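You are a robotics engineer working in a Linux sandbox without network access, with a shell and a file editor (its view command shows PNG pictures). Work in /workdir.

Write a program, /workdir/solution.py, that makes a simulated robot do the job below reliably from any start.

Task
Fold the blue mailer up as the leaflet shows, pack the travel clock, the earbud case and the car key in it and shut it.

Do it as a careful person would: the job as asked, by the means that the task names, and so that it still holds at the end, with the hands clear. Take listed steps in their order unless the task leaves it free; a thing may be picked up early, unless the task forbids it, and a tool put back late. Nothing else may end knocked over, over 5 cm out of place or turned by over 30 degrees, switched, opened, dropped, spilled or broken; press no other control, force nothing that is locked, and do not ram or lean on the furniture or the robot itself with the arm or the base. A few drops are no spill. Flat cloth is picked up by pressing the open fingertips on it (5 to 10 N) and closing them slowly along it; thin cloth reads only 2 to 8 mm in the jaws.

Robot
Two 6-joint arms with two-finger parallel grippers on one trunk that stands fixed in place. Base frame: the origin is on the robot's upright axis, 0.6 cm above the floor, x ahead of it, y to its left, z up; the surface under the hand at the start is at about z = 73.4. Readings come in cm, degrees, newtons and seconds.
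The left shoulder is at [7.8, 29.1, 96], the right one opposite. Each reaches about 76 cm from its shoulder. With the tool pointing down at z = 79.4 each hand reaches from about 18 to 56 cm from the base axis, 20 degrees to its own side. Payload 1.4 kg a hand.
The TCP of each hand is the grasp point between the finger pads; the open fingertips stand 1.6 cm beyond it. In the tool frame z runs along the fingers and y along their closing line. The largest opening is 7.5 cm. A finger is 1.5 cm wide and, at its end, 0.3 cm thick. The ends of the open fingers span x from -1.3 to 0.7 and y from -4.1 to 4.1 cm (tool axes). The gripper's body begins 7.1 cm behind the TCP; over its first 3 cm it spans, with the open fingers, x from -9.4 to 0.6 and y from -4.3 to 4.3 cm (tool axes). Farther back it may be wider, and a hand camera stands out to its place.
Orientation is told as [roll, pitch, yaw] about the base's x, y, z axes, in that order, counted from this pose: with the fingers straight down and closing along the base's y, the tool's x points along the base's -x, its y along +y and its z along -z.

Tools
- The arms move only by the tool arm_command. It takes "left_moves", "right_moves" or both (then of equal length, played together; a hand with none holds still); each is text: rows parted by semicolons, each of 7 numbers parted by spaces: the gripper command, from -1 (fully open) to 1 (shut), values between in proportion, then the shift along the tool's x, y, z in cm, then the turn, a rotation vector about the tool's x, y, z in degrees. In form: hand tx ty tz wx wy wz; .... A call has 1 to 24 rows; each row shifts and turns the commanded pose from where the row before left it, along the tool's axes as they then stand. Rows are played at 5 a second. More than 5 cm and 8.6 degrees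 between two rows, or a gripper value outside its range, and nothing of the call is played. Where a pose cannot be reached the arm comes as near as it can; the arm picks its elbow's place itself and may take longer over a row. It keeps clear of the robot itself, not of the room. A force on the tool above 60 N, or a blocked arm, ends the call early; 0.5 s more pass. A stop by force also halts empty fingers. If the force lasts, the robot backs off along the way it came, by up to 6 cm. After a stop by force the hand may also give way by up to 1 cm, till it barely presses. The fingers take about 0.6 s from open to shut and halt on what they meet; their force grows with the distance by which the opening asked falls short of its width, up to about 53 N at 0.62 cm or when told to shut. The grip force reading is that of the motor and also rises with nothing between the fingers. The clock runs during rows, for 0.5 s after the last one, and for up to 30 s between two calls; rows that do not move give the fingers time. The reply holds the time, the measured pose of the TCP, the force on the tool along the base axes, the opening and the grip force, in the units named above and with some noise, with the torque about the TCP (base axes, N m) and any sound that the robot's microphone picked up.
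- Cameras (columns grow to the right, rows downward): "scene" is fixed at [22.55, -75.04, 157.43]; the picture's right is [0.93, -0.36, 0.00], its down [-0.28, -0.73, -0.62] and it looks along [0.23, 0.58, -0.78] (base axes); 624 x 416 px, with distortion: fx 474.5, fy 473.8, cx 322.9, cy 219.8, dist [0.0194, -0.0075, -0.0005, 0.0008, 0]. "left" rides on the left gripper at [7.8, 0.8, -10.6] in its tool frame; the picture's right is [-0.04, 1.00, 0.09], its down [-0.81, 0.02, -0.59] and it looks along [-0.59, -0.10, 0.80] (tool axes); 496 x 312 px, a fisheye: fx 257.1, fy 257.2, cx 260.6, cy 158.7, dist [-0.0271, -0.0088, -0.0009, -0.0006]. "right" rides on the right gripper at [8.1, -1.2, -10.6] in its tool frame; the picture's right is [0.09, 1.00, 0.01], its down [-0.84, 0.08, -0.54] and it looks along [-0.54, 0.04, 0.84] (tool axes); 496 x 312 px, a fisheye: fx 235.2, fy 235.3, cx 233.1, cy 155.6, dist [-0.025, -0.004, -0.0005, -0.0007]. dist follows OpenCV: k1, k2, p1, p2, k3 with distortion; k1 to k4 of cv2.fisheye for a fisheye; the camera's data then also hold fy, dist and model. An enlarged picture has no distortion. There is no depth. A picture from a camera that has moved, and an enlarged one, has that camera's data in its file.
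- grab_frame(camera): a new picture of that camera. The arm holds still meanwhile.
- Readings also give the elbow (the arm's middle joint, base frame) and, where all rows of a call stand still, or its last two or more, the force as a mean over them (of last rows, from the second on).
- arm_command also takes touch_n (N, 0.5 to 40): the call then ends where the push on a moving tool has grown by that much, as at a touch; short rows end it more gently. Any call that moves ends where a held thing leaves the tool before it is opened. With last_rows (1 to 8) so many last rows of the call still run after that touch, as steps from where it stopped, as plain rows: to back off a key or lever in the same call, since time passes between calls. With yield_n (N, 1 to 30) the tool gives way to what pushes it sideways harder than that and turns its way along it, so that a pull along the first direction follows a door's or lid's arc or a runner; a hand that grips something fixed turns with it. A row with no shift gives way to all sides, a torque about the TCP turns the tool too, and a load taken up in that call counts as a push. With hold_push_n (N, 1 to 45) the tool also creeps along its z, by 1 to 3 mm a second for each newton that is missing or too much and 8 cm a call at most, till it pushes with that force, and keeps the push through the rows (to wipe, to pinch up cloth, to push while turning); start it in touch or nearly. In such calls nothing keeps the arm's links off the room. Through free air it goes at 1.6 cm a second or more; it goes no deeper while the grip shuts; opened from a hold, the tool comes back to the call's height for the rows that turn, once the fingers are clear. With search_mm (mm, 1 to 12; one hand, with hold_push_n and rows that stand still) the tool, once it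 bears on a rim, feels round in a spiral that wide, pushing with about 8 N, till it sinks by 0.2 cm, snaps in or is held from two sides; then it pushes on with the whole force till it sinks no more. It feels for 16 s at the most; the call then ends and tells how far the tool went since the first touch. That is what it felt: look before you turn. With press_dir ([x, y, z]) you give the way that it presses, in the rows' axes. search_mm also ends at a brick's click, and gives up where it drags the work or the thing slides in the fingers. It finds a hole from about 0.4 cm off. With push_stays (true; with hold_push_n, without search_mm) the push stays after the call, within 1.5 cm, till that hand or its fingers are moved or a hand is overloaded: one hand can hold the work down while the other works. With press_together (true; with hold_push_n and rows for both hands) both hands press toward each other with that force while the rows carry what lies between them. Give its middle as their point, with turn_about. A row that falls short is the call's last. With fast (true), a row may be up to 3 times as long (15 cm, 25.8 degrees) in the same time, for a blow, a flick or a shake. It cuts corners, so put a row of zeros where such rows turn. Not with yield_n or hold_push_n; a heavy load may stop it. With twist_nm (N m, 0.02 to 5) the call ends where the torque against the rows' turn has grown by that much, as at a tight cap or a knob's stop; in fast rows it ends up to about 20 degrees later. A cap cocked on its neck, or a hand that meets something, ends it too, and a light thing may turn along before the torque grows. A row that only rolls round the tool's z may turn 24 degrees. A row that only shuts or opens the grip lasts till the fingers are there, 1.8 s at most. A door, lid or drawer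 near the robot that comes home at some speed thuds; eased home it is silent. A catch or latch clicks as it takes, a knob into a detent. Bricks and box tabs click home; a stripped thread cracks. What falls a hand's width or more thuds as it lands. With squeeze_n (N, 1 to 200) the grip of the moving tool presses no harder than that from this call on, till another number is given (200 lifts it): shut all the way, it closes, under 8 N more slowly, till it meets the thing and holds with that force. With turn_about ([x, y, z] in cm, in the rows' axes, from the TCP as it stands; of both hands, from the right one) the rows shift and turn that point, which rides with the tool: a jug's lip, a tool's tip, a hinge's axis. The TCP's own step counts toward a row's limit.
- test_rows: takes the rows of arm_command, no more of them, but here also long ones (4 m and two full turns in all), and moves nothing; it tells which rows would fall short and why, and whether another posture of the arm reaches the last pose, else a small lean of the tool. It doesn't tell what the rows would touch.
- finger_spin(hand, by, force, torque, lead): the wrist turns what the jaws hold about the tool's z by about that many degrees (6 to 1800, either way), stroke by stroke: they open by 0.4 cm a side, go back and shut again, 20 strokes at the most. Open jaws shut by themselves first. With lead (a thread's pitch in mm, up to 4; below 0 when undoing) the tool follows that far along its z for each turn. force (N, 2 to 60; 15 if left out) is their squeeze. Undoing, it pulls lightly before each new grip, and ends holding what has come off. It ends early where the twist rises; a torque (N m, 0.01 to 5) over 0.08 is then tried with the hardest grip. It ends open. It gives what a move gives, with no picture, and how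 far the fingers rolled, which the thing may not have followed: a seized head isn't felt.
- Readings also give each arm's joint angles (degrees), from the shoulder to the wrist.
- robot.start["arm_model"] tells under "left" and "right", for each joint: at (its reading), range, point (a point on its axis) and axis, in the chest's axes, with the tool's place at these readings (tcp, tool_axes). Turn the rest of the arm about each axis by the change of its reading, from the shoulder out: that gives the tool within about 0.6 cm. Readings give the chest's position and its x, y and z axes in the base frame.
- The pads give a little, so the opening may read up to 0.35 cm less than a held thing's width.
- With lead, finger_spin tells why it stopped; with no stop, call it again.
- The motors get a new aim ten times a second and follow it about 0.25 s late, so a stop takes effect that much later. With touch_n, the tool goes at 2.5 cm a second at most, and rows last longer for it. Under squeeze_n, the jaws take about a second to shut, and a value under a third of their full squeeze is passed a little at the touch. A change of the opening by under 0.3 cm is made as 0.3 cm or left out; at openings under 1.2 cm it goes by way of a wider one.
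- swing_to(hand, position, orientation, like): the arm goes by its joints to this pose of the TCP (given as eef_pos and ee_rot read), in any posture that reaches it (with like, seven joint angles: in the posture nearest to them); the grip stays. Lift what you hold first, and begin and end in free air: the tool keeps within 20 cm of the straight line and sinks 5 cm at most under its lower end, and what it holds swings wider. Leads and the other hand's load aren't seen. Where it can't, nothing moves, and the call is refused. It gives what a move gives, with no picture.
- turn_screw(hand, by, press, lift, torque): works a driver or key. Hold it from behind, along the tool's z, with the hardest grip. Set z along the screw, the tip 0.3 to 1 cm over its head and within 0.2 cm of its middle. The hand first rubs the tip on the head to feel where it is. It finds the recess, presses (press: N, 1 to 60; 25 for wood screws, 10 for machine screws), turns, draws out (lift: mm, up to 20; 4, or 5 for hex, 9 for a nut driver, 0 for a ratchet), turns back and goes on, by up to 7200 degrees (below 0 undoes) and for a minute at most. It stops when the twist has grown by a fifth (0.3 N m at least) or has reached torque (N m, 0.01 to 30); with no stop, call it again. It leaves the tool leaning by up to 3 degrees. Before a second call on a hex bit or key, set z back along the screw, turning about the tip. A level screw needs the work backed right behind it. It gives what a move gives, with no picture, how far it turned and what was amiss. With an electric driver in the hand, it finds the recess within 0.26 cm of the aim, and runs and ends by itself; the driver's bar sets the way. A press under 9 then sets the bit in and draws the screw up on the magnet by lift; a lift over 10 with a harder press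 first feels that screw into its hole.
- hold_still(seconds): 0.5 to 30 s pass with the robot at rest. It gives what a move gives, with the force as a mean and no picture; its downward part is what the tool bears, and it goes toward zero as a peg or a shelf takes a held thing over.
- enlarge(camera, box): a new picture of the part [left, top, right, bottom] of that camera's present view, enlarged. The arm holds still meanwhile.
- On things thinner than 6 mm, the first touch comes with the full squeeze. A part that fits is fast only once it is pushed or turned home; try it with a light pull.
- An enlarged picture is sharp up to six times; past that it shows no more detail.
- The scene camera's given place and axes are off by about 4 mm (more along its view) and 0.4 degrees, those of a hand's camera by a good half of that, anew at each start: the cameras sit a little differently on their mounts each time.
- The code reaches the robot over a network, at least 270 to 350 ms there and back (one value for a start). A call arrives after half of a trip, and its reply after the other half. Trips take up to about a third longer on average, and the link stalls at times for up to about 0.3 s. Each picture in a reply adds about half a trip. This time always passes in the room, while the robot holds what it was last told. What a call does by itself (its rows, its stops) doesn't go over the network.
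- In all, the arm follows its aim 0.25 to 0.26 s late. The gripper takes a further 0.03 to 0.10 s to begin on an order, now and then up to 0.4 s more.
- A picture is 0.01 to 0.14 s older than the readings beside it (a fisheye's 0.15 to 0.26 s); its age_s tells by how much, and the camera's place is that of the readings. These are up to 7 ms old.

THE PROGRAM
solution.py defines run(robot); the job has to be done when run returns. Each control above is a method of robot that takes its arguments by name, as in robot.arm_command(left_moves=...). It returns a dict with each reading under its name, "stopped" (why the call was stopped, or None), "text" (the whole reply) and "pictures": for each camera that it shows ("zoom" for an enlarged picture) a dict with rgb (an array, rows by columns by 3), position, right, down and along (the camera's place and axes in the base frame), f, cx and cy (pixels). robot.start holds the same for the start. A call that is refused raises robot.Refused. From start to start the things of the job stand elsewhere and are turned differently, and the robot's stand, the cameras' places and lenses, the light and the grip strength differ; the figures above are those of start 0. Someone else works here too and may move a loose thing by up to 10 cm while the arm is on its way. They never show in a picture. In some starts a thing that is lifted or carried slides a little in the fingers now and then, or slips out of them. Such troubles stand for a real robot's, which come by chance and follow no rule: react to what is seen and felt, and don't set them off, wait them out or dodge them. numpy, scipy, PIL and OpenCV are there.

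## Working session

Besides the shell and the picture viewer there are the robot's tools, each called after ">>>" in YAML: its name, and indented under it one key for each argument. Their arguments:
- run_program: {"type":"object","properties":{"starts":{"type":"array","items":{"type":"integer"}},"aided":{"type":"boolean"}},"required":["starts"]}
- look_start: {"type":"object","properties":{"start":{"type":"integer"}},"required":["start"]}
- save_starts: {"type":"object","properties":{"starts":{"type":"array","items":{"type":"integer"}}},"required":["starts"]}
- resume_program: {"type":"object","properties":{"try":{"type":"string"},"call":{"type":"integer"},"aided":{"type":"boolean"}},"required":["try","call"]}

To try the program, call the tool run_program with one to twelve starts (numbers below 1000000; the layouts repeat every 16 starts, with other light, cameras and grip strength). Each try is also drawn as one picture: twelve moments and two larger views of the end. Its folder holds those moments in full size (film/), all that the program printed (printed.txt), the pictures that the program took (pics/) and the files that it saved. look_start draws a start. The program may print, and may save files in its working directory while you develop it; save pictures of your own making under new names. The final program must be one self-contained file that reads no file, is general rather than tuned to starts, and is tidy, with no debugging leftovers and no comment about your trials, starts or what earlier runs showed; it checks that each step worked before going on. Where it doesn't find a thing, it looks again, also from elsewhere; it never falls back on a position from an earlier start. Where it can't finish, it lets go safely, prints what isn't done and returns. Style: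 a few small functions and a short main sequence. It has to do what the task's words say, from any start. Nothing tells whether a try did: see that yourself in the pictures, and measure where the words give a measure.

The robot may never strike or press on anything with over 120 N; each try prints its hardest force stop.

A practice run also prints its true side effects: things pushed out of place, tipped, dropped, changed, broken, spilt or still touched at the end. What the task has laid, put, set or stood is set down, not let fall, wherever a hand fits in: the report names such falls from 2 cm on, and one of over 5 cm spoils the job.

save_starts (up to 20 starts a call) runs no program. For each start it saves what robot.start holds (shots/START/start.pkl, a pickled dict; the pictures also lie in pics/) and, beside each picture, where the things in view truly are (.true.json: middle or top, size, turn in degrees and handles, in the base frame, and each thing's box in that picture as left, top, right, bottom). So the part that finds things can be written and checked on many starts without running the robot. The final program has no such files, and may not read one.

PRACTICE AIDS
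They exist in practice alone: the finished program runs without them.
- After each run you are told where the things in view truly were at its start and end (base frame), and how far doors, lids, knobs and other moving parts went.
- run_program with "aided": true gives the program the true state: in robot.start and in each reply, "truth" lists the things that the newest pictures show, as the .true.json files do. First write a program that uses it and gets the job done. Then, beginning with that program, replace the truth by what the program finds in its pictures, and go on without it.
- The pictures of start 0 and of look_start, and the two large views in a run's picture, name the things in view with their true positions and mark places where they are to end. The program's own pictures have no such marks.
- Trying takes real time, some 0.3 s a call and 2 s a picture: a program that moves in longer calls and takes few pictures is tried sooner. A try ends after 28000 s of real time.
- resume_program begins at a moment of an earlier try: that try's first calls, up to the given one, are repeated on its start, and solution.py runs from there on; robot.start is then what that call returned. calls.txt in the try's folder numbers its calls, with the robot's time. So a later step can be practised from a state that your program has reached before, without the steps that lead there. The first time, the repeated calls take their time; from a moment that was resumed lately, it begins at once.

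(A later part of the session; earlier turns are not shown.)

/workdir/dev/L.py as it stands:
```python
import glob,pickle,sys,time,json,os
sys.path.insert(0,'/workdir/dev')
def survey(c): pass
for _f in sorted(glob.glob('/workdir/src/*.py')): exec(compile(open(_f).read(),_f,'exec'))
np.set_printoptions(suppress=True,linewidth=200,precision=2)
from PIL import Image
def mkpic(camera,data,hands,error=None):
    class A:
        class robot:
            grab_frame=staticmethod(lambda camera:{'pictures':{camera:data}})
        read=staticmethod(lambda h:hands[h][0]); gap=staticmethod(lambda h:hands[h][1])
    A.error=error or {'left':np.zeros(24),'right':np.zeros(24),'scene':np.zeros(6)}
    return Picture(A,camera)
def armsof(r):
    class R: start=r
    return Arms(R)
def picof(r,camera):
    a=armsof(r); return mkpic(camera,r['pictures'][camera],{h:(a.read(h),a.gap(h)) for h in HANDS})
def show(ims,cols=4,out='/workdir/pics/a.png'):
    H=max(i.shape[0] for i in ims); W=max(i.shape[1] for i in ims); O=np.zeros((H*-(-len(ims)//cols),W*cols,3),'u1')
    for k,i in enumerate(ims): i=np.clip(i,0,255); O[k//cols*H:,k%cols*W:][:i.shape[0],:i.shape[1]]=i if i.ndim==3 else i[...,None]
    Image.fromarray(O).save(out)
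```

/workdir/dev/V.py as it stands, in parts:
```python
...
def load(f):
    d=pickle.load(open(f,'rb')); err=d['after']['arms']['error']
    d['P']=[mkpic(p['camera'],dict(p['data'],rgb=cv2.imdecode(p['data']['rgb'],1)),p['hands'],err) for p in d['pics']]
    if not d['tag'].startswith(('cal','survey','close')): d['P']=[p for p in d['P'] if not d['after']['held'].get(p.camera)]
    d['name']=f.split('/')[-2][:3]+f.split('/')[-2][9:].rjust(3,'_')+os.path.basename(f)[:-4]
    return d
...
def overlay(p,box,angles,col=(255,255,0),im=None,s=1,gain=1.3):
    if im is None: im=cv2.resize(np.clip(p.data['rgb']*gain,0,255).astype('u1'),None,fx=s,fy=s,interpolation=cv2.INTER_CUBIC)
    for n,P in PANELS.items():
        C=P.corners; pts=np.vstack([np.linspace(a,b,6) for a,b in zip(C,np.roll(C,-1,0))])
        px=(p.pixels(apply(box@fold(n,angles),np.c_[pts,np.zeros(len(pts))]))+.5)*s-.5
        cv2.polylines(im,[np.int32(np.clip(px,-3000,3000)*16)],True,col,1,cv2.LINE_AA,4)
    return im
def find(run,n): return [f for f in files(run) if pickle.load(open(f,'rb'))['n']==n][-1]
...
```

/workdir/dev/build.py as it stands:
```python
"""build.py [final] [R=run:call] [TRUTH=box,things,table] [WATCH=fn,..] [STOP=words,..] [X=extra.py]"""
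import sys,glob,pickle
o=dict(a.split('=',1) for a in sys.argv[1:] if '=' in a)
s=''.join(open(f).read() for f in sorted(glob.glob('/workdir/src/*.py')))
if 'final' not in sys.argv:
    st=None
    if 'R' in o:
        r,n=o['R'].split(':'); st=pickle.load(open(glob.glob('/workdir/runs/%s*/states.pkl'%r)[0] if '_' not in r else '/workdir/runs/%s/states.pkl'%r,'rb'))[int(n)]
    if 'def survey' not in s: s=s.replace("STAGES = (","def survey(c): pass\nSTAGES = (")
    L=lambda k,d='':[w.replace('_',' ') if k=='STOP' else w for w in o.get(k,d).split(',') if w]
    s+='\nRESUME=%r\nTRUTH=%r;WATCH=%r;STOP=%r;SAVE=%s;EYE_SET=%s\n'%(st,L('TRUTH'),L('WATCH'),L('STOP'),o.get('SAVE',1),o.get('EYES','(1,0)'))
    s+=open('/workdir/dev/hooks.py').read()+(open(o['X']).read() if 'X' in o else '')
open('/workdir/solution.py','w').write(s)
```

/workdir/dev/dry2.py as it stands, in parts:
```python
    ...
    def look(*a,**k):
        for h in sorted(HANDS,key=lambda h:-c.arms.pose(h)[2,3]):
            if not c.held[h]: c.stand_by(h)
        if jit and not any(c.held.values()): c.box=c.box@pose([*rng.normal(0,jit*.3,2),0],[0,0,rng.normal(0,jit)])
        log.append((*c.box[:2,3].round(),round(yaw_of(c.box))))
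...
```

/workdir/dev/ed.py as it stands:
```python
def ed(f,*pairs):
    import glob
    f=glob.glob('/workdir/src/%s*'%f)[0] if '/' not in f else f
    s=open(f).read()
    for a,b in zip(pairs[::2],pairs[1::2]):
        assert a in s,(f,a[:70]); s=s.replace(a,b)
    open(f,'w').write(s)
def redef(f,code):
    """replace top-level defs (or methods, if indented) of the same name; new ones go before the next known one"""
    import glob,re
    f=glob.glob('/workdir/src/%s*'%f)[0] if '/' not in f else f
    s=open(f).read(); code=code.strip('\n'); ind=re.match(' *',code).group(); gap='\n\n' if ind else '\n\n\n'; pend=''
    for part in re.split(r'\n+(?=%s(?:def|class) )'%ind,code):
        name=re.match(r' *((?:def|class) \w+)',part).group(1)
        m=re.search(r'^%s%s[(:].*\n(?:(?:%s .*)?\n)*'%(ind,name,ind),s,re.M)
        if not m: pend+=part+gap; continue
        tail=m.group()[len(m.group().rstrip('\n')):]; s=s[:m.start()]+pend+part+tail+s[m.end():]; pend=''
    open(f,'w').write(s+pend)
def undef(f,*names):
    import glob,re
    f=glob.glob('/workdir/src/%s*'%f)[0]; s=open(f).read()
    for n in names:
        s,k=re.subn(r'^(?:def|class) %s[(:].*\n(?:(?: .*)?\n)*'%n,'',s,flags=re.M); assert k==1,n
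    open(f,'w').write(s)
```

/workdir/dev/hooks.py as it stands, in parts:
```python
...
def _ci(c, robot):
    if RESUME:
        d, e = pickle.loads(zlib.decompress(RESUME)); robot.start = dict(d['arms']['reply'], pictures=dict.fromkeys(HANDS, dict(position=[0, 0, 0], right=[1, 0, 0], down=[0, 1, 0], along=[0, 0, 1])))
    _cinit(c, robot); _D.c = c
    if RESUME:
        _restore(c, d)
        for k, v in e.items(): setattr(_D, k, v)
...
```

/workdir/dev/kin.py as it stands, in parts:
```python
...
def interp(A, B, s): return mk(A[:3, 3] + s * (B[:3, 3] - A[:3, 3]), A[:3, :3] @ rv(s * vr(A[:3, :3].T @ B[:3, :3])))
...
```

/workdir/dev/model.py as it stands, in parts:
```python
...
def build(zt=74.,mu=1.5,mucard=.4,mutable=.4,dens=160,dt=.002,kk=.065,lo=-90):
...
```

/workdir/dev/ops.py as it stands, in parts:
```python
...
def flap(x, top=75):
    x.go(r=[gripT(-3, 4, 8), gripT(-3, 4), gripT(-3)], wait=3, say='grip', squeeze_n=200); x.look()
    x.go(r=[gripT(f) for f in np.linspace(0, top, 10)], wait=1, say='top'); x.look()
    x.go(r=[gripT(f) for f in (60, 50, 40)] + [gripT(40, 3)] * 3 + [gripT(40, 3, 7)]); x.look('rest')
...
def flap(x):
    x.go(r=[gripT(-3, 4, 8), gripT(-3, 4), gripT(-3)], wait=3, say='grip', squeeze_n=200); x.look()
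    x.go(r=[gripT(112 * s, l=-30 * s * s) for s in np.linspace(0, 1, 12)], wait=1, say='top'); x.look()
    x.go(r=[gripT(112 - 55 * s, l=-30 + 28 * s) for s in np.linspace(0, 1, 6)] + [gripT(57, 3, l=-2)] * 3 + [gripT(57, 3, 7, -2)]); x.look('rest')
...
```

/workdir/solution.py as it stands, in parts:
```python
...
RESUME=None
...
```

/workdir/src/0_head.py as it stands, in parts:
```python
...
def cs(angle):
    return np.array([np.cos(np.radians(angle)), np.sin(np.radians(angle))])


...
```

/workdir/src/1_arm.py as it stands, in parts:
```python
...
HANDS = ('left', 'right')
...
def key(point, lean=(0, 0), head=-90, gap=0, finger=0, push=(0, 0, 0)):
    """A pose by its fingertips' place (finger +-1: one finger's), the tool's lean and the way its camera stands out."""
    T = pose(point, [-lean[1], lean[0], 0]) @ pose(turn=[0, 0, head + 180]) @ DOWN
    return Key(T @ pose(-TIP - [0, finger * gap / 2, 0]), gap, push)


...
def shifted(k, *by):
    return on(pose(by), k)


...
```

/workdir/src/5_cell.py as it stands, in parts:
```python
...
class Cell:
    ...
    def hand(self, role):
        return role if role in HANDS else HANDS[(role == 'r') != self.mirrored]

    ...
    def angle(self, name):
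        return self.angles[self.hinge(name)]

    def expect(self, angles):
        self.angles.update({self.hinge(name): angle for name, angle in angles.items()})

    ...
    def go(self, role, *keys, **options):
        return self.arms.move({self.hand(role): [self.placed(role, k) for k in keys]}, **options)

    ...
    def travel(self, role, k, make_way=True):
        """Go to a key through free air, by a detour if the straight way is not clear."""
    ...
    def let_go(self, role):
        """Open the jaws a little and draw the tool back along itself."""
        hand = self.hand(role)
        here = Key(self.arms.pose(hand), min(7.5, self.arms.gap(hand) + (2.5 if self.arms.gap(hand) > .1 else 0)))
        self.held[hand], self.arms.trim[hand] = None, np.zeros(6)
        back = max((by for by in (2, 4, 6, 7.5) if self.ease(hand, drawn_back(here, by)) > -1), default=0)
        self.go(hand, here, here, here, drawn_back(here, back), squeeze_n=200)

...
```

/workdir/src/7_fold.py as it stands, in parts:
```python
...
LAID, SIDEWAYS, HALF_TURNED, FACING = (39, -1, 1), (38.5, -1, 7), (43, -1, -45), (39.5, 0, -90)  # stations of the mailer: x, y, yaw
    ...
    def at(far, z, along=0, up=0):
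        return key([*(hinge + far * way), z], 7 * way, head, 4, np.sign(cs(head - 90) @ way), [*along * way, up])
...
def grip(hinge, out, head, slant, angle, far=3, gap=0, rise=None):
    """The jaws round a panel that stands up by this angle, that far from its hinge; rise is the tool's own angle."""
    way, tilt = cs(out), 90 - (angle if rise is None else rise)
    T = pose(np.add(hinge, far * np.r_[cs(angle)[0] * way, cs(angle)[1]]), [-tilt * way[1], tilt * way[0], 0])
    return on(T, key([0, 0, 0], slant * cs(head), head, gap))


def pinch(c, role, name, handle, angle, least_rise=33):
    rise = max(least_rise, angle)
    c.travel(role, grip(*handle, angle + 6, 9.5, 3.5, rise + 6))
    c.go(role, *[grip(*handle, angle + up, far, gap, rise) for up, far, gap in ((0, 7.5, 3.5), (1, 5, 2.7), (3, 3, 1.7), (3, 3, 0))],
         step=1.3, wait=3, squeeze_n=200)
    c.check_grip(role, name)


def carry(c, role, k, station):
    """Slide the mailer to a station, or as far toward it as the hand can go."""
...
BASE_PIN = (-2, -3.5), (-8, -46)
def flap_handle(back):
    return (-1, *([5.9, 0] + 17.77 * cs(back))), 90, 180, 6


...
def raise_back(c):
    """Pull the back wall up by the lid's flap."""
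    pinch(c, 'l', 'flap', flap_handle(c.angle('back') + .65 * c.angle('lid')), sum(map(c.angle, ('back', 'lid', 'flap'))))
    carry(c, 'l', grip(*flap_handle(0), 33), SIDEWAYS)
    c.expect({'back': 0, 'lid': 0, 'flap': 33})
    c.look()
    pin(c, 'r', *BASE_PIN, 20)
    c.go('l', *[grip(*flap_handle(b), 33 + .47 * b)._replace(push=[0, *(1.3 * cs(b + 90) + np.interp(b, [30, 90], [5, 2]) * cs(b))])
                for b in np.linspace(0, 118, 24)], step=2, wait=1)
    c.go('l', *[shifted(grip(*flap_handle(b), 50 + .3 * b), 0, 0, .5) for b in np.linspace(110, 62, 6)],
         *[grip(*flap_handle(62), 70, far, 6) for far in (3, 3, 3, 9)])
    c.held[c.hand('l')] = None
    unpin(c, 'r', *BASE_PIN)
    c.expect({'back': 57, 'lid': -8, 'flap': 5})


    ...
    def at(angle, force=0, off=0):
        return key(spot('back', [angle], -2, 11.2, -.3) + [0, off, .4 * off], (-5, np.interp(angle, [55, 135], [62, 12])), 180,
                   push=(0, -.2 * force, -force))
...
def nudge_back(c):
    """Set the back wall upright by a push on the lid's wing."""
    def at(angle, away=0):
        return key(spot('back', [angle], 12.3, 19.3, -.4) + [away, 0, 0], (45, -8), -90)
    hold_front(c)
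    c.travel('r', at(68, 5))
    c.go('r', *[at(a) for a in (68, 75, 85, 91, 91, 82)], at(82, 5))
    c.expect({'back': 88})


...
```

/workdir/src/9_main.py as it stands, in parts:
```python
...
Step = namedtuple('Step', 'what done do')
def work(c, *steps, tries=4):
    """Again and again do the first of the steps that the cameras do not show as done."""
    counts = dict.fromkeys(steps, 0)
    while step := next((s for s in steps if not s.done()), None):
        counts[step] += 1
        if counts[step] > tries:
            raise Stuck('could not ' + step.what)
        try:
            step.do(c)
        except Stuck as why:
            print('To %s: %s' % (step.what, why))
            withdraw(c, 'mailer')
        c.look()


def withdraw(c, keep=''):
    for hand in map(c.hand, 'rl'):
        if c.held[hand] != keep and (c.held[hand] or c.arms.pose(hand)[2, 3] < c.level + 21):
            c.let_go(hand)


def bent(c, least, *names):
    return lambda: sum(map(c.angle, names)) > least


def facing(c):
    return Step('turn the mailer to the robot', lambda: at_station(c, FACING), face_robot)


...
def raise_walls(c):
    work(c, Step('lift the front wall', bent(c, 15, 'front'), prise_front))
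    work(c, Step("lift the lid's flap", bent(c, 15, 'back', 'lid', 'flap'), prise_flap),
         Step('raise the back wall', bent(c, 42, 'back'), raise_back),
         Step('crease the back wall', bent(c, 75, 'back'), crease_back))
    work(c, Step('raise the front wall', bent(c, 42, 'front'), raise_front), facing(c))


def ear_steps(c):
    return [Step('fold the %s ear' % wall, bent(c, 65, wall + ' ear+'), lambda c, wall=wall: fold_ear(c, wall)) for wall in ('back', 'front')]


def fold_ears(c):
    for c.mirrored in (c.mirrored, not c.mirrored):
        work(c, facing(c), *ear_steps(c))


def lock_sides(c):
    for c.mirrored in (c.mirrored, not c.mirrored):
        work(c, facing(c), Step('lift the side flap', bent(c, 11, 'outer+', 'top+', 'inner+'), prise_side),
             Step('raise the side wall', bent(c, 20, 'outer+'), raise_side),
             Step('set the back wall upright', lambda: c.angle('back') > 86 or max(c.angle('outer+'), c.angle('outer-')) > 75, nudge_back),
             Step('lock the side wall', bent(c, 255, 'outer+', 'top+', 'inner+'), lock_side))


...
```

```bash
cd /workdir; grep -n -A22 "STEP raise back" runs/070_start0/detail.txt | head -40 | cut -c1-200; ls runs/070_start0/film runs/070_start0 | head -50; cd dev; python3 V.py 070_start0 190 205 231
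```

```text
27:STEP raise back wall
28-#182 pinch l tip [-1.  26.2  1.6] lag [ 0.  -0.1  0.3 -1.   0.2  0.3] F [-0.8, -0.7, 1.1] gap 0.2 
29-#183 carry left tip [-5.4 26.7  2. ] lag [ 0.1 -0.2  0.1 -0.5 -0.   0.2] F [1.5, 0.0, -1.1] gap 0.2 
30-LOOK   #190 (38.3 -1.5 7) flap=31
31-#192 pin r tip [-2.3 -3.9 -0.3] lag [ 0.3  3.   3.7 13.9  1.9  0.6] F [0.1, -4.7, 28.6] gap 0.0 
32-#194 raise_back l tip [-1.  -1.8 19. ] lag [-0.3  1.6  0.1  3.6  0.6 -0.1] F [-0.7, 2.3, 0.9] gap 0.2 
33-#195 raise_back l tip [-1.  17.3 24.2] lag [ 0.  -0.   0.   0.1 -0.   0.5] F [-1.2, 0.0, -1.1] gap 5.96 
34-#196 unpin r tip [-1.9 -3.6  7.7] lag [ 0.1 -0.1 -0.3 -0.3  0.  -0.1] F [1.2, -0.4, -1.6] gap 0.0 
35-LOOK   #205 (39.0 -10.9 25) B=41 flap=2 ERR [-0.  -1.3 -9.5] ERR w-=10(0) ERR flap=32(2) ERR lid=-12(-2)
36:STEP raise back wall
37-#207 pinch l tip [-1.1 22.1 12.5] lag [-0.  -0.2  0.3 -0.2  0.1  0.1] F [-0.8, 0.4, 2.0] gap 0.2 
38-#208 carry left tip [-0.9 24.3  6.4] lag [ 0.  0.  0. -0. -0.  0.] F [-0.1, -0.2, 3.1] gap 0.2 
39-#209 let_go left tip [-1.7 29.9 11.3] lag [-0.1  0.1 -0.2  0.8  0.2  0.4] F [0.1, -1.8, -0.8] gap 2.72 
40-LOOK   #231 (34.5 -2.4 12) tilt44 B=44 ERR [ -4.2   7.7 -12.8] ERR w-=10(0) ERR flap=32(3) ERR lid=-12(0)
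runs/070_start0:
L000_cal.pkl
L001_survey.pkl
L002_slide_blank_into_reach.pkl
L003_slide_blank_into_reach.pkl
L004_lift_front_wall.pkl
L005_lift_lids_flap.pkl
L006_raise_back_wall.pkl
L007_raise_back_wall.pkl
L008_raise_back_wall.pkl
calls.txt
detail.txt
film
film.png
pics
printed.txt
solution.py
states.pkl

runs/070_start0/film:
00_0s.png
01_25s.png
02_43s.png
03_72s.png
04_98s.png
05_126s.png
06_155s.png
07_188s.png
08_241s.png
09_310s.png
10_368s.png
11_434s.png
070__0L006_raise_back_wall {'front ear-': 0, 'front': 24, 'outer-': 0, 'back ear-': 0, 'back': 0, 'front ear+': 0, 'wing-': 0, 'outer+': 0, 'flap': 31, 'lid': 1, 'back ear+': 0, 'wing+': 0}
070__0L007_raise_back_wall {'front ear-': 0, 'front': 24, 'outer-': 0, 'top-': -1, 'inner-': -1, 'back ear-': 0, 'back': 41, 'front ear+': 0, 'wing-': 0, 'outer+': 0, 'flap': 2, 'lid': -2, 'wing+': 0}
070__0L008_raise_back_wall {'front ear-': 0, 'front': 24, 'outer-': 0, 'top-': -1, 'inner-': -1, 'back ear-': 0, 'back': 44, 'front ear+': 0, 'wing-': 0, 'outer+': 0, 'top+': 0, 'flap': 3, 'lid': 0, 'inner+': 0, 'back ear+': 0, 'wing+': 0}
```

View /workdir/pics/a.png

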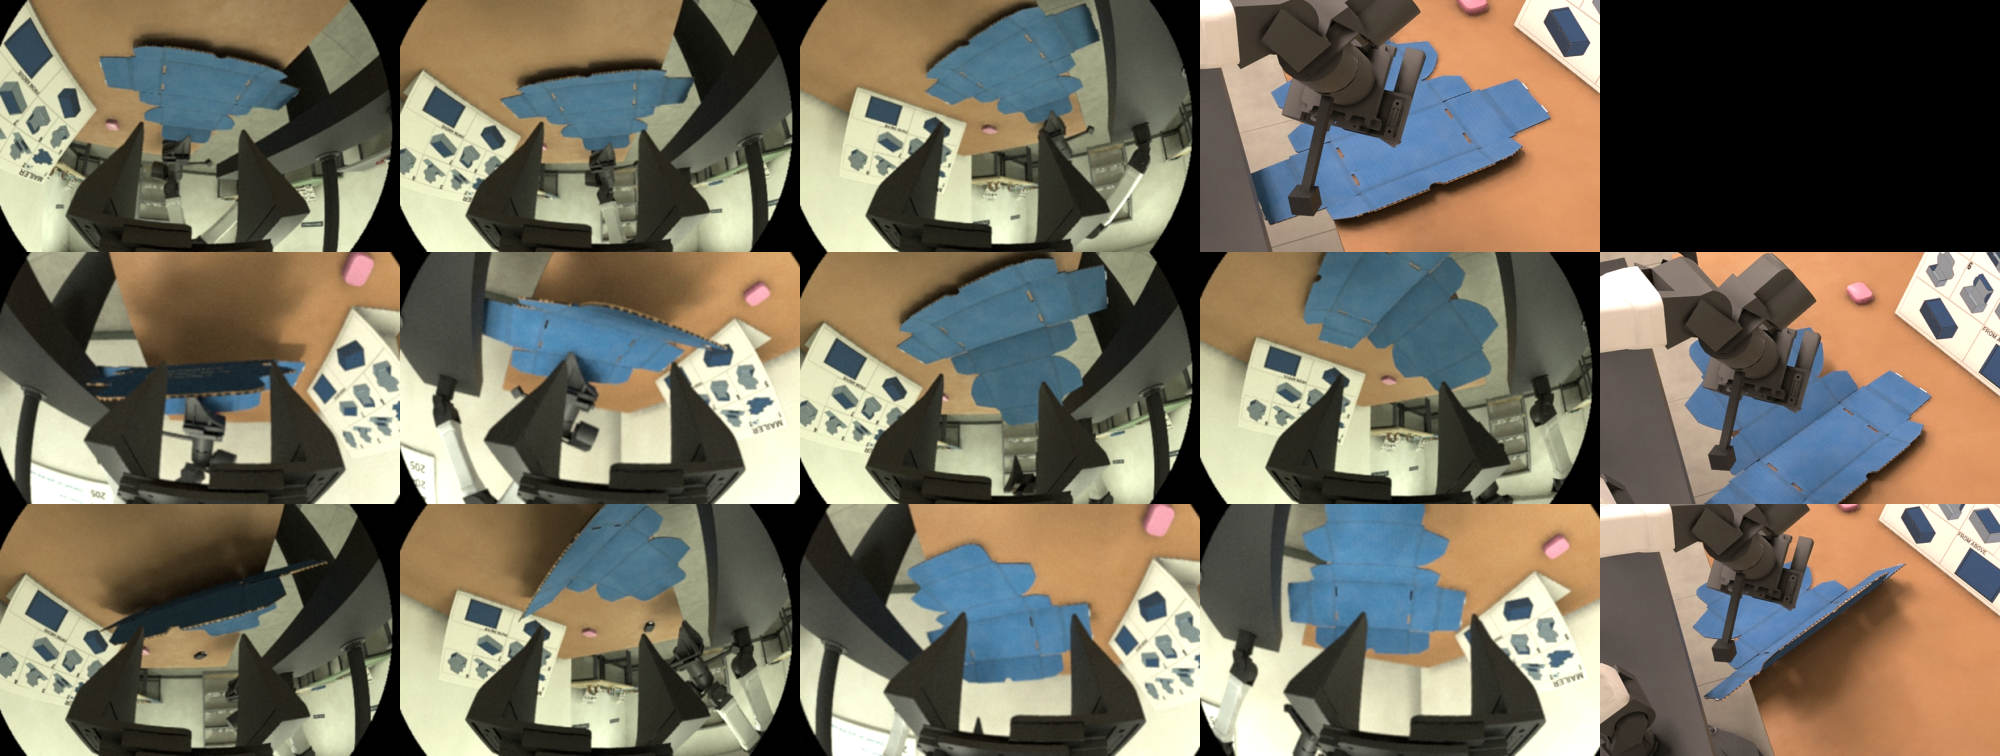

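```bash
cd /workdir/dev; cat > /tmp/a.py <<'EOF'
from V import *
ims=[]
for run,n in(('070_start0',205),('070_start14',256)):
    d=load(find(run,n))
    for p in d['P']:
        im=overlay(p,d['before']['box'],d['truth']['angles']); im=overlay(p,d['truth']['box'],d['truth']['angles'],(255,0,0),im); ims.append(cv2.resize(im,(400,252),interpolation=cv2.INTER_AREA))
show(ims,5)
EOF
python3 - < /tmp/a.py; sed -n 190,206p ../runs/070_start0/calls.txt | cut -c1-150
```

```text
190 349.4 s enlarge
191 354.0 s arm_command
192 356.7 s arm_command
193 362.4 s arm_command
194 363.7 s arm_command
195 368.2 s arm_command
196 370.6 s arm_command
197 374.9 s arm_command
198 375.2 s grab_frame
199 377.3 s arm_command
200 377.7 s grab_frame
201 381.6 s arm_command
202 382.0 s grab_frame
203 384.0 s arm_command
204 384.4 s grab_frame
205 384.9 s enlarge
206 390.6 s arm_command
```

View /workdir/pics/a.png

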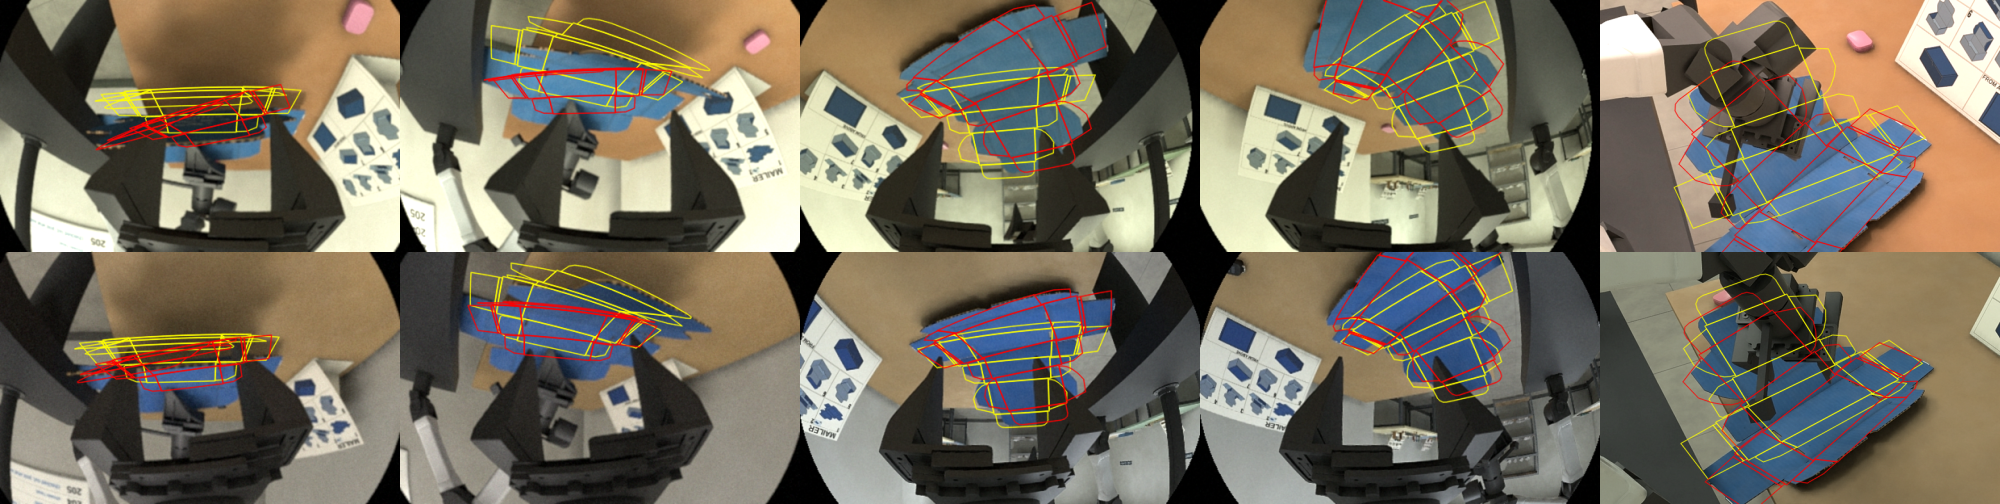

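```bash
cd /workdir/dev; cat > /tmp/e.py <<'EOF'
from ed import *
redef('7_','''
def pin(c, role, point, lean, force, what='card'):
    """Hold the card down with a fingertip."""
    if c.held[c.hand(role)]:
        c.let_go(role)
    c.travel(role, key([*point, 7], lean, 180))
    c.go(role, *[key([*point, z], lean, 180) for z in (2, 1, .5)],
         *[key([*point, .15], lean, 180, push=(0, 0, -f)) for f in np.linspace(0, force, 4)], wait=1)
    c.held[c.hand(role)] = what


def raise_back(c):
    """Pull the back wall up by the lid's flap. The base stays pinned, as the lid's weight would now tip it over."""
    start = max(0, c.angle('back') + .65 * c.angle('lid'))
    pinch(c, 'l', 'flap', flap_handle(start), sum(map(c.angle, ('back', 'lid', 'flap'))))
    if c.held[c.hand('r')] != 'base':
        carry(c, 'l', grip(*flap_handle(start), 33 + .47 * start), SIDEWAYS)
        c.expect({'flap': 32})
        c.look()
        pin(c, 'r', *BASE_PIN, 20, 'base')
    c.go('l', *[grip(*flap_handle(b), 33 + .47 * b)._replace(push=[0, *(1.3 * cs(b + 90) + np.interp(b, [30, 90], [5, 2]) * cs(b))])
                for b in np.linspace(start, 130, 23)], step=2, wait=1)
    c.go('l', *[shifted(grip(*flap_handle(b), 50 + .3 * b), 0, 0, .5) for b in np.linspace(120, 62, 8)],
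         *[grip(*flap_handle(62), 70, far, gap) for far, gap in ((3, 1.5), (3, 3), (3, 4), (9, 4))])
    c.held[c.hand('l')] = None
    c.expect({'back': 55, 'lid': -2, 'flap': 3})
''')
ed('7_',"""    pin(c, 'r', *BASE_PIN, 20)
    c.go('l', *[at(a) for""","""    if c.held[c.hand('r')] != 'base':
        pin(c, 'r', *BASE_PIN, 20, 'base')
    c.go('l', *[at(a) for""")
ed('9_',"withdraw(c, 'mailer')","withdraw(c, keep=('mailer', 'base'))","def withdraw(c, keep=''):","def withdraw(c, keep=()):","c.held[hand] != keep","c.held[hand] not in keep",
"bent(c, 42, 'back'), raise_back","bent(c, 36, 'back'), raise_back","bent(c, 75, 'back'), crease_back","lambda: c.angle('back') > 75 and 'base' not in c.held.values(), crease_back")
ed('/workdir/dev/build.py',"""        r,n=o['R'].split(':'); st=pickle.load(open(glob.glob('/workdir/runs/%s*/states.pkl'%r)[0] if '_' not in r else '/workdir/runs/%s/states.pkl'%r,'rb'))[int(n)]
""","""        st=[pickle.load(open(glob.glob('/workdir/runs/%s*/states.pkl'%r)[0] if '_' not in r else '/workdir/runs/%s/states.pkl'%r,'rb'))[int(n)] for r,n in (x.split(':') for x in o['R'].split(','))]
""")
ed('/workdir/dev/hooks.py',"d, e = pickle.loads(zlib.decompress(RESUME));","d, e = min((pickle.loads(zlib.decompress(r)) for r in RESUME), key=lambda s: abs(s[0]['arms']['reply']['clock'] - robot.start['clock']) / 5 + sum(np.abs(np.subtract(s[0]['arms']['reply'][h + '_eef_pos'], robot.start[h + '_eef_pos'])).sum() for h in HANDS));")
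EOF
python3 - < /tmp/e.py; export OMP_NUM_THREADS=1; (python3 dry2.py 9 2 &  python3 dry2.py 7; wait); python3 build.py R=070_start0:180,070_start14:231
```

```text
7 calls,rows [351, 2927] 7s {'put_aside': 2, 'shove': 3, 'face_robot': 1} {'raise_back': [3.2, 6.9, 4.6], 'fold_ear/t': [3.1, 6.5, 16.9], 'fold_wing/t': [3.2, 12.3, 17.5]}
9 calls,rows [345, 2852] 6s {'put_aside': 2, 'shove': 2, 'face_robot': 1} {'raise_back': [3.2, 3.9, 4.0]}
2 calls,rows [337, 2768] 6s {'put_aside': 2, 'shove': 1, 'face_robot': 1} {'prise_front': [36.4, 4.5, 1.5], 'raise_back': [3.0, 3.9, 4.0]}
```

>>> resume_program:
  try: "070_start0"
  call: 180
  aided: true

```text
start 0: the program ran to its end; ended at 787 s after 214 calls; force stops 0; side effects: none; picture: runs/071_start0/film.png
truly, at the start (base frame, cm): blue mailer middle [46.4, -9.7, 73.6], turned -19.0 degrees; travel clock middle [44.8, -46.6, 74.3], turned -26.0 degrees; blue mailer inside top [46.5, -9.3, 73.7], turned -19.0 degrees; earbud case middle [61.3, 28.1, 74.4], turned 6.0 degrees; car key middle [39.0, 36.4, 74.3], turned -29.0 degrees; blue mailer left front ear middle [32.0, -14.1, 73.6], turned to -0.0 degrees (shut 90.0, open 0.0); blue mailer front wall middle [43.4, -18.2, 73.6], turned to 0.0 degrees (shut 90.0, open 0.0); blue mailer left outer wall middle [34.1, -5.4, 73.6], turned to -0.0 degrees (shut 90.0, open 0.0); blue mailer left wall top middle [30.8, -4.3, 73.6], turned to -0.0 degrees (shut 90.0, open 0.0); blue mailer left inner wall middle [27.6, -3.2, 73.6], turned to 0.0 degrees (shut 90.0, open 0.0); blue mailer left back ear middle [37.9, 2.7, 73.6], turned to 0.0 degrees (shut 90.0, open 0.0); blue mailer back wall middle [49.4, -1.1, 73.6], turned to -0.0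 degrees (shut 90.0, open 0.0); blue mailer right front ear middle [54.9, -22.1, 73.6], turned to -0.0 degrees (shut 90.0, open 0.0); blue mailer left lid wing middle [41.9, 10.9, 73.6], turned to 0.0 degrees (shut 90.0, open 0.0); blue mailer right outer wall middle [58.7, -13.9, 73.6], turned to -0.0 degrees (shut 90.0, open 0.0); blue mailer right wall top middle [62.0, -15.1, 73.6], turned to 0.0 degrees (shut 90.0, open 0.0)
truly, at the end (base frame, cm): blue mailer middle [43.6, -0.9, 73.6], turned -89.0 degrees; travel clock middle [44.8, -46.6, 74.3], turned -26.0 degrees; blue mailer inside top [44.0, -0.9, 73.7], turned -89.0 degrees; earbud case middle [61.3, 28.1, 74.4], turned 6.0 degrees; car key middle [39.0, 36.4, 74.3], turned -29.0 degrees; blue mailer right front ear middle [37.8, -11.0, 77.6], turned to 78.5 degrees (shut 90.0, open 0.0); blue mailer front wall middle [35.7, -1.0, 75.9], turned to 49.2 degrees (shut 90.0, open 0.0); blue mailer right outer wall middle [43.8, -13.9, 73.6], turned to -0.0 degrees (shut 90.0, open 0.0); blue mailer right back ear middle [48.0, -10.9, 77.2], turned to 77.7 degrees (shut 90.0, open 0.0); blue mailer right wall top middle [43.8, -17.4, 73.6], turned to 0.4 degrees (shut 90.0, open 0.0); blue mailer right inner wall middle [43.9, -20.8, 73.6], turned to 0.4 degrees (shut 90.0, open 0.0); blue mailer right lid wing middle [53.9, -11.8, 84.8], turned to 0.1 degrees (shut 90.0, open 0.0); blue mailer back wall middle [50.3, -0.8, 76.6], turned to 74.7 degrees (shut 90.0, open 0.0); blue mailer lid middle [53.8, -0.8, 84.8], turned to -11.5 degrees (shut 90.0, open 0.0); blue mailer left front ear middle [37.6, 9.0, 77.6], turned to 80.0 degrees (shut 90.0, open 0.0); blue mailer left inner wall middle [43.4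, 17.2, 79.1], turned to 18.4 degrees (shut 90.0, open 0.0)
truly, parts that move: blue mailer left front ear turns from 90 (shut) to 0 (open) degrees: -0 at the start, -0.2 to 152.1 on the way, 80 at the end; blue mailer front wall turns from 90 (shut) to 0 (open) degrees: 0 at the start, 0 to 89.9 on the way, 49.2 at the end; blue mailer left outer wall turns from 90 (shut) to 0 (open) degrees: -0 at the start, -0 to 78.8 on the way, 36.5 at the end; blue mailer left wall top turns from 90 (shut) to 0 (open) degrees: -0 at the start, -1.5 to 7.9 on the way, 1.2 at the end; blue mailer left inner wall turns from 90 (shut) to 0 (open) degrees: 0 at the start, -0.8 to 42 on the way, 18.4 at the end; blue mailer left back ear turns from 90 (shut) to 0 (open) degrees: 0 at the start, -78 to 144.9 on the way, 75.4 at the end; blue mailer back wall turns from 90 (shut) to 0 (open) degrees: -0 at the start, -0 to 161.3 on the way, 74.7 at the end; blue mailer right front ear turns from 90 (shut) to 0 (open) degrees: -0 at the start, -0 to 149.8 on the way, 78.5 at the end
raise back wall   #190 (38.3 -1.5 7) flap=31
raise back wall   #202 (38.3 -1.5 7) B=59 flap=-4 ERR [ 0.  -0.4  0.2]
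crease back wall   #216 (38.5 -1.7 7) B=83 be+=-38 be-=-38 lid=-10
raise front wall   #230 (43.1 -0.7 -44) F=49
turn mailer to robot   #246 (40.0 0.5 -90) 
fold back ear   #256 (40.4 0.1 -90) F=89
fold back ear   #268 (40.4 0.1 -90) be+=78
fold front ear   #281 (40.4 0.2 -90) fe+=79
fold back ear~   #292 (40.6 0.0 -90) F=49
fold back ear~   #302 (40.8 0.1 -90) F=90
fold back ear~   #314 (40.8 0.1 -90) B=70 be-=76
fold front ear~   #327 (40.8 0.1 -90) fe-=80
lift side flap~   #341 (40.8 0.1 -90) 
raise side wall~   #353 (41.1 0.2 -90) fe-=84 i-=19
set back wall upright~   #363 (41.2 -0.0 -91) 
set back wall upright~   #373 (41.5 -0.1 -92) 
set back wall upright~   #383 (41.6 -0.1 -92) 
set back wall upright~   #393 (41.7 -0.2 -93) B=73 fe-=81
Stopped: could not set the back wall upright. Not done: lock the side walls; pack the three things; shut the lid.
calls 394 cpu 32 clock 786.7
```

```bash
cd /workdir/dev; cat > /tmp/e.py <<'EOF'
from ed import *
ed('7_',"""    c.travel('r', at(68, 5))
    c.go('r', *[at(a) for a in (68, 75, 85, 91, 91, 82)], at(82, 5))
    c.expect({'back': 88})""","""    start = c.angle('back') + c.angle('lid') / 2 - 13
    c.travel('r', at(start, 5))
    c.go('r', *[at(a) for a in (start, *np.linspace(start, 92, 6), 92, 80)], at(80, 5))
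    c.expect({'back': 91})""")
ed('9_',"""def fold_ears(c):""","""def upright(c, least):
    return Step('set the back wall upright', lambda: c.angle('back') > least or max(c.angle('outer+'), c.angle('outer-')) > 75, nudge_back)


def fold_ears(c):""","facing(c), *ear_steps(c))","facing(c), *ear_steps(c), upright(c, 76))",
"""raise_side),
             Step('set the back wall upright', lambda: c.angle('back') > 86 or max(c.angle('outer+'), c.angle('outer-')) > 75, nudge_back),""","raise_side), upright(c, 86),")
EOF
python3 - < /tmp/e.py; python3 build.py R=071_start0:327,070_start14:231
```

```text
(no output)
```

>>> resume_program:
  try: "071_start0"
  call: 327
  aided: true

```text
start 0: the program ran to its end; ended at 1438 s after 392 calls; force stops 0; side effects: none; picture: runs/072_start0/film.png
truly, at the start (base frame, cm): blue mailer middle [46.4, -9.7, 73.6], turned -19.0 degrees; travel clock middle [44.8, -46.6, 74.3], turned -26.0 degrees; blue mailer inside top [46.5, -9.3, 73.7], turned -19.0 degrees; earbud case middle [61.3, 28.1, 74.4], turned 6.0 degrees; car key middle [39.0, 36.4, 74.3], turned -29.0 degrees; blue mailer left front ear middle [32.0, -14.1, 73.6], turned to -0.0 degrees (shut 90.0, open 0.0); blue mailer front wall middle [43.4, -18.2, 73.6], turned to 0.0 degrees (shut 90.0, open 0.0); blue mailer left outer wall middle [34.1, -5.4, 73.6], turned to -0.0 degrees (shut 90.0, open 0.0); blue mailer left wall top middle [30.8, -4.3, 73.6], turned to -0.0 degrees (shut 90.0, open 0.0); blue mailer left inner wall middle [27.6, -3.2, 73.6], turned to 0.0 degrees (shut 90.0, open 0.0); blue mailer left back ear middle [37.9, 2.7, 73.6], turned to 0.0 degrees (shut 90.0, open 0.0); blue mailer back wall middle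 [49.4, -1.1, 73.6], turned to -0.0 degrees (shut 90.0, open 0.0); blue mailer right front ear middle [54.9, -22.1, 73.6], turned to -0.0 degrees (shut 90.0, open 0.0); blue mailer left lid wing middle [41.9, 10.9, 73.6], turned to 0.0 degrees (shut 90.0, open 0.0); blue mailer right outer wall middle [58.7, -13.9, 73.6], turned to -0.0 degrees (shut 90.0, open 0.0); blue mailer right wall top middle [62.0, -15.1, 73.6], turned to 0.0 degrees (shut 90.0, open 0.0)
truly, at the end (base frame, cm): blue mailer middle [41.5, -0.8, 73.6], turned -89.0 degrees; blue mailer left wall top middle [41.4, 8.7, 79.9], turned to 79.6 degrees (shut 90.0, open 0.0); blue mailer right wall top middle [41.6, -10.3, 79.9], turned to 89.7 degrees (shut 90.0, open 0.0); blue mailer left outer wall middle [41.4, 9.1, 76.8], turned to 89.7 degrees (shut 90.0, open 0.0); blue mailer left inner wall middle [41.4, 8.4, 76.9], turned to 99.6 degrees (shut 90.0, open 0.0); blue mailer right outer wall middle [41.6, -10.6, 76.8], turned to 89.6 degrees (shut 90.0, open 0.0); blue mailer right lid wing middle [41.7, -9.4, 77.3], turned to 92.7 degrees (shut 90.0, open 0.0); blue mailer right inner wall middle [41.6, -9.9, 76.8], turned to 89.6 degrees (shut 90.0, open 0.0); blue mailer lid middle [41.6, -0.8, 79.6], turned to 91.2 degrees (shut 90.0, open 0.0); blue mailer front wall middle [35.6, -0.8, 76.7], turned to 89.3 degrees (shut 90.0, open 0.0); blue mailer back wall middle [47.4, -0.7, 76.7], turned to 91.1 degrees (shut 90.0, open 0.0)
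truly, parts that move: blue mailer left front ear turns from 90 (shut) to 0 (open) degrees: -0 at the start, -0.2 to 152.1 on the way, 89.5 at the end; blue mailer front wall turns from 90 (shut) to 0 (open) degrees: 0 at the start, 0 to 91.2 on the way, 89.3 at the end; blue mailer left outer wall turns from 90 (shut) to 0 (open) degrees: -0 at the start, -0 to 90.4 on the way, 89.7 at the end; blue mailer left wall top turns from 90 (shut) to 0 (open) degrees: -0 at the start, -1.3 to 86.7 on the way, 79.6 at the end; blue mailer left inner wall turns from 90 (shut) to 0 (open) degrees: 0 at the start, -0.8 to 103.9 on the way, 99.6 at the end; blue mailer left back ear turns from 90 (shut) to 0 (open) degrees: 0 at the start, -78 to 144.9 on the way, 89.5 at the end; blue mailer back wall turns from 90 (shut) to 0 (open) degrees: -0 at the start, -0 to 161.3 on the way, 91.1 at the end; blue mailer right front ear turns from 90 (shut) to 0 (open) degrees: -0 at the start, -0 to 149.8 on the way, 89.5 at the end
set back wall upright~   #337 (40.8 0.1 -90) B=87
lift side flap   #348 (40.9 0.1 -90) F=49
lift side flap   #358 (41.2 -0.2 -90) B=82 F=89
lift side flap   #372 (41.2 -0.2 -90) 
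raise side wall   #384 (41.6 -0.2 -91) B=79 fe+=82 i+=24
set back wall upright   #394 (41.3 -0.2 -91) B=86 fe+=79
set back wall upright   #404 (41.3 -0.1 -91) lid=-8
   !! #416  ['heard: click, click']
lock side wall   #424 (41.6 -0.1 -90) fe+=90 i+=88
lift side flap~   #434 (41.6 -0.1 -90) o+=90 t+=91
lift side flap~   #444 (41.7 -0.1 -90) be+=90
lift side flap~   #458 (42.0 -0.4 -90) 
turn mailer to robot~   #468 (42.0 -0.3 -91) i-=23
turn mailer to robot~   #483 (40.0 -0.1 -90) 
raise side wall~   #493 (40.2 -0.1 -91) 
raise side wall~   #505 (40.2 -0.1 -91) be-=81 fe-=83
   !! #515  ['heard: click, click']
lock side wall~   #523 (40.5 -0.1 -91) B=89 fe-=90 i-=100
To pack the earbud case: the earbud case lay too far out to take
pack earbud case~   #533 (40.5 -0.1 -91)  
pack earbud case~   #554 (40.5 -0.0 -91) be-=90 o-=90 t-=79 case[-3.5 -0.4  1.1] y89 t0
To pack the car key: the car key is not in the jaws
pack car key~   #571 (40.5 -0.0 -91)  case[-3.5 -0.4  1.1] y89 t0
   ERR car key [-0.   0.5] -1
pack car key~   #592 (40.6 0.1 -91)  case[-3.5 -0.4  1.1] y89 t0  key[ 3.8 -0.5  1. ] y89 t0
pack travel clock~   #614 (40.6 -0.1 -91)  case[-5.3 -0.   1.1] y83 t0  key[ 5.5 -0.2  1. ] y95 t0 lock[0.2 0.  1. ] y0 t0
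fold lids wing~   #624 (40.7 -0.3 -90)  ERR [-0.  -0.3  0.6]
fold lids wing~   #639 (40.7 -0.7 -92) lid=-3 ERR [-0.2 -0.3 -0.3]
fold lids wing   #649 (40.8 -0.5 -92) flap=-7 w-=94
fold lids wing   #659 (41.1 -0.2 -92) 
fold lids wing   #674 (41.0 -0.2 -91) w+=93
   !! #680  ['the left forearm leant on something, up to 14 N']
crease lids flap   #688 (41.3 -0.2 -90) 
shut lid   #698 (41.3 -0.5 -90) flap=51 ERR w-=102(94) ERR w+=100(93)
shut lid   #719 (41.3 -0.5 -89) flap=88 lid=91 ERR w-=102(94) ERR w+=101(93)
The mailer is folded, packed and shut.
calls 719 cpu 46 clock 1436.9
```

>>> resume_program:
  try: "070_start14"
  call: 231
  aided: true

```text
start 14: the program ran to its end; ended at 1449 s after 482 calls; force stops 0; side effects: none; picture: runs/073_start14/film.png
truly, at the start (base frame, cm): blue mailer middle [45.1, -18.6, 73.7], turned 5.0 degrees; travel clock middle [40.4, 19.6, 74.4], turned 134.0 degrees; blue mailer inside top [45.0, -18.2, 73.8], turned 5.0 degrees; earbud case middle [31.4, 6.6, 74.5], turned 115.0 degrees; car key middle [58.4, -41.1, 74.4], turned -160.0 degrees; blue mailer left lid wing middle [32.6, -1.5, 73.7], turned to 0.0 degrees (shut 90.0, open 0.0); blue mailer left outer wall middle [32.1, -19.6, 73.7], turned to -0.0 degrees (shut 90.0, open 0.0); blue mailer left wall top middle [28.6, -19.9, 73.7], turned to -0.0 degrees (shut 90.0, open 0.0); blue mailer left front ear middle [33.7, -28.4, 73.7], turned to -0.0 degrees (shut 90.0, open 0.0); blue mailer left back ear middle [32.2, -10.7, 73.7], turned to 0.0 degrees (shut 90.0, open 0.0); blue mailer left inner wall middle [25.2, -20.2, 73.7], turned to -0.0 degrees (shut 90.0, open 0.0); blue mailer tuck flap middle [42.9, 7.8, 73.7], turned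 to -0.0 degrees (shut 90.0, open 0.0); blue mailer lid middle [43.6, -0.7, 73.7], turned to -0.0 degrees (shut 90.0, open 0.0); blue mailer front wall middle [45.8, -27.6, 73.7], turned to 0.0 degrees (shut 90.0, open 0.0); blue mailer back wall middle [44.3, -9.5, 73.7], turned to -0.0 degrees (shut 90.0, open 0.0); blue mailer right lid wing middle [54.6, 0.3, 73.7], turned to 0.0 degrees (shut 90.0, open 0.0)
truly, at the end (base frame, cm): blue mailer middle [42.7, -0.9, 73.7], turned -92.0 degrees; blue mailer right wall top middle [42.4, -10.5, 80.1], turned to 80.9 degrees (shut 90.0, open 0.0); blue mailer left wall top middle [43.0, 8.6, 80.0], turned to 83.7 degrees (shut 90.0, open 0.0); blue mailer right outer wall middle [42.3, -10.8, 76.9], turned to 89.6 degrees (shut 90.0, open 0.0); blue mailer right lid wing middle [42.4, -9.5, 77.4], turned to 92.5 degrees (shut 90.0, open 0.0); blue mailer right inner wall middle [42.4, -10.1, 77.0], turned to 98.4 degrees (shut 90.0, open 0.0); blue mailer left outer wall middle [43.0, 8.9, 76.9], turned to 89.6 degrees (shut 90.0, open 0.0); blue mailer left inner wall middle [43.0, 8.2, 77.0], turned to 95.6 degrees (shut 90.0, open 0.0); blue mailer lid middle [42.7, -0.9, 79.8], turned to 91.1 degrees (shut 90.0, open 0.0); blue mailer front wall middle [36.7, -0.7, 76.8], turned to 89.2 degrees (shut 90.0, open 0.0); blue mailer tuck flap middle [37.0, -0.7, 76.7], turned to 88.5 degrees (shut 90.0, open 0.0); blue mailer back wall middle [48.5, -1.1, 76.9], turned to 91.2 degrees (shut 90.0, open 0.0)
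truly, parts that move: blue mailer left lid wing turns from 90 (shut) to 0 (open) degrees: 0 at the start, 0 to 172 on the way, 89.4 at the end; blue mailer left outer wall turns from 90 (shut) to 0 (open) degrees: -0 at the start, -7.4 to 90.3 on the way, 89.6 at the end; blue mailer left wall top turns from 90 (shut) to 0 (open) degrees: -0 at the start, -3.2 to 83.9 on the way, 83.7 at the end; blue mailer left front ear turns from 90 (shut) to 0 (open) degrees: -0 at the start, -0.2 to 152 on the way, 89.5 at the end; blue mailer left back ear turns from 90 (shut) to 0 (open) degrees: 0 at the start, -78.1 to 144.3 on the way, 89.5 at the end; blue mailer left inner wall turns from 90 (shut) to 0 (open) degrees: -0 at the start, -1.1 to 117.3 on the way, 95.6 at the end; blue mailer tuck flap turns from 90 (shut) to 0 (open) degrees: -0 at the start, -41.7 to 113.4 on the way, 88.5 at the end; blue mailer lid turns from 90 (shut) to 0 (open) degrees: -0 at the start, -30.8 to 91.1 on the way, 91.1 at the end
raise back wall   #241 (38.3 -1.3 7) flap=32
raise back wall   #253 (38.3 -1.5 7) B=59 flap=-5 F=35
crease back wall   #267 (38.7 -2.7 4) B=81 be+=-38 be-=-38 F=31 lid=-12
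raise front wall   #281 (43.2 -0.8 -44) be-=-34 F=49
turn mailer to robot   #297 (39.5 0.0 -91) be+=-34
fold back ear   #307 (39.8 -0.2 -91) F=89
fold back ear   #319 (39.6 -0.2 -91) be+=79
fold front ear   #332 (39.8 -0.1 -91) fe+=80
fold back ear~   #343 (39.8 -0.1 -91) be-=-32 F=49
fold back ear~   #353 (39.9 -0.1 -92) F=89
fold back ear~   #365 (39.8 -0.2 -91) B=69 be-=75
fold front ear~   #378 (39.9 -0.2 -91) fe-=80
set back wall upright~   #388 (39.8 -0.2 -91) B=86 lid=-9
lift side flap~   #402 (39.8 -0.8 -92) 
raise side wall~   #414 (40.1 -0.7 -92) B=79 fe-=84 i-=17
set back wall upright~   #424 (39.9 -0.7 -91) B=86 be-=78
set back wall upright~   #434 (39.9 -0.5 -91) 
   !! #448  ['heard: click, click']
lock side wall~   #456 (40.6 -0.8 -92) fe-=90 i-=95
lift side flap   #466 (40.6 -0.6 -92) o-=90 t-=84
lift side flap   #476 (40.7 -0.8 -92) be-=90
lift side flap   #490 (40.8 -0.3 -91) 
raise side wall   #502 (40.9 -0.3 -92) be+=82 fe+=84
   !! #510  ['heard: click, click']
lock side wall   #518 (41.1 0.1 -91) B=89 fe+=90 i+=98 ERR [-0.   0.4  0.3]
   ERR earbud case [0.6 0.4] 0
pack earbud case   #537 (41.2 -0.3 -91) be+=90 o+=90 t+=81 case[-3.9 -0.8  1.1] y90 t0
   ERR car key [ 0.2 -0.6] 2
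pack car key   #556 (41.2 -0.3 -91)  case[-4.  -0.8  1.1] y90 t0  key[ 4.  -0.8  1. ] y90 t0
pack travel clock   #578 (41.4 -1.3 -90)  case[-6.2 -0.5  1.1] y83 t0  key[ 4.5 -0.8  1. ] y93 t0 lock[-0.5 -0.2  1. ] y88 t0
fold lids wing   #588 (41.5 -1.2 -91) 
fold lids wing   #603 (41.5 -1.2 -92) lid=2 w+=4
fold lids wing   #618 (41.4 -1.0 -91) lid=-2 w+=93
fold lids wing~   #628 (41.4 -0.9 -92) flap=-11
fold lids wing~   #638 (41.5 -1.0 -92) 
fold lids wing~   #653 (41.1 -1.1 -91) lid=2 w-=7 ERR w+=100(92)
fold lids wing~   #668 (41.2 -1.2 -91) lid=-2 w-=92 ERR w+=101(92)
crease lids flap~   #682 (42.2 -1.2 -92)  ERR w+=106(92)
shut lid~   #692 (42.4 -1.1 -92) flap=50 ERR w+=100(92)
shut lid~   #713 (42.1 -1.1 -92) flap=88 lid=91 w-=89 ERR w-=98(89) ERR w+=100(92)
The mailer is folded, packed and shut.
calls 713 cpu 56 clock 1447.7
```

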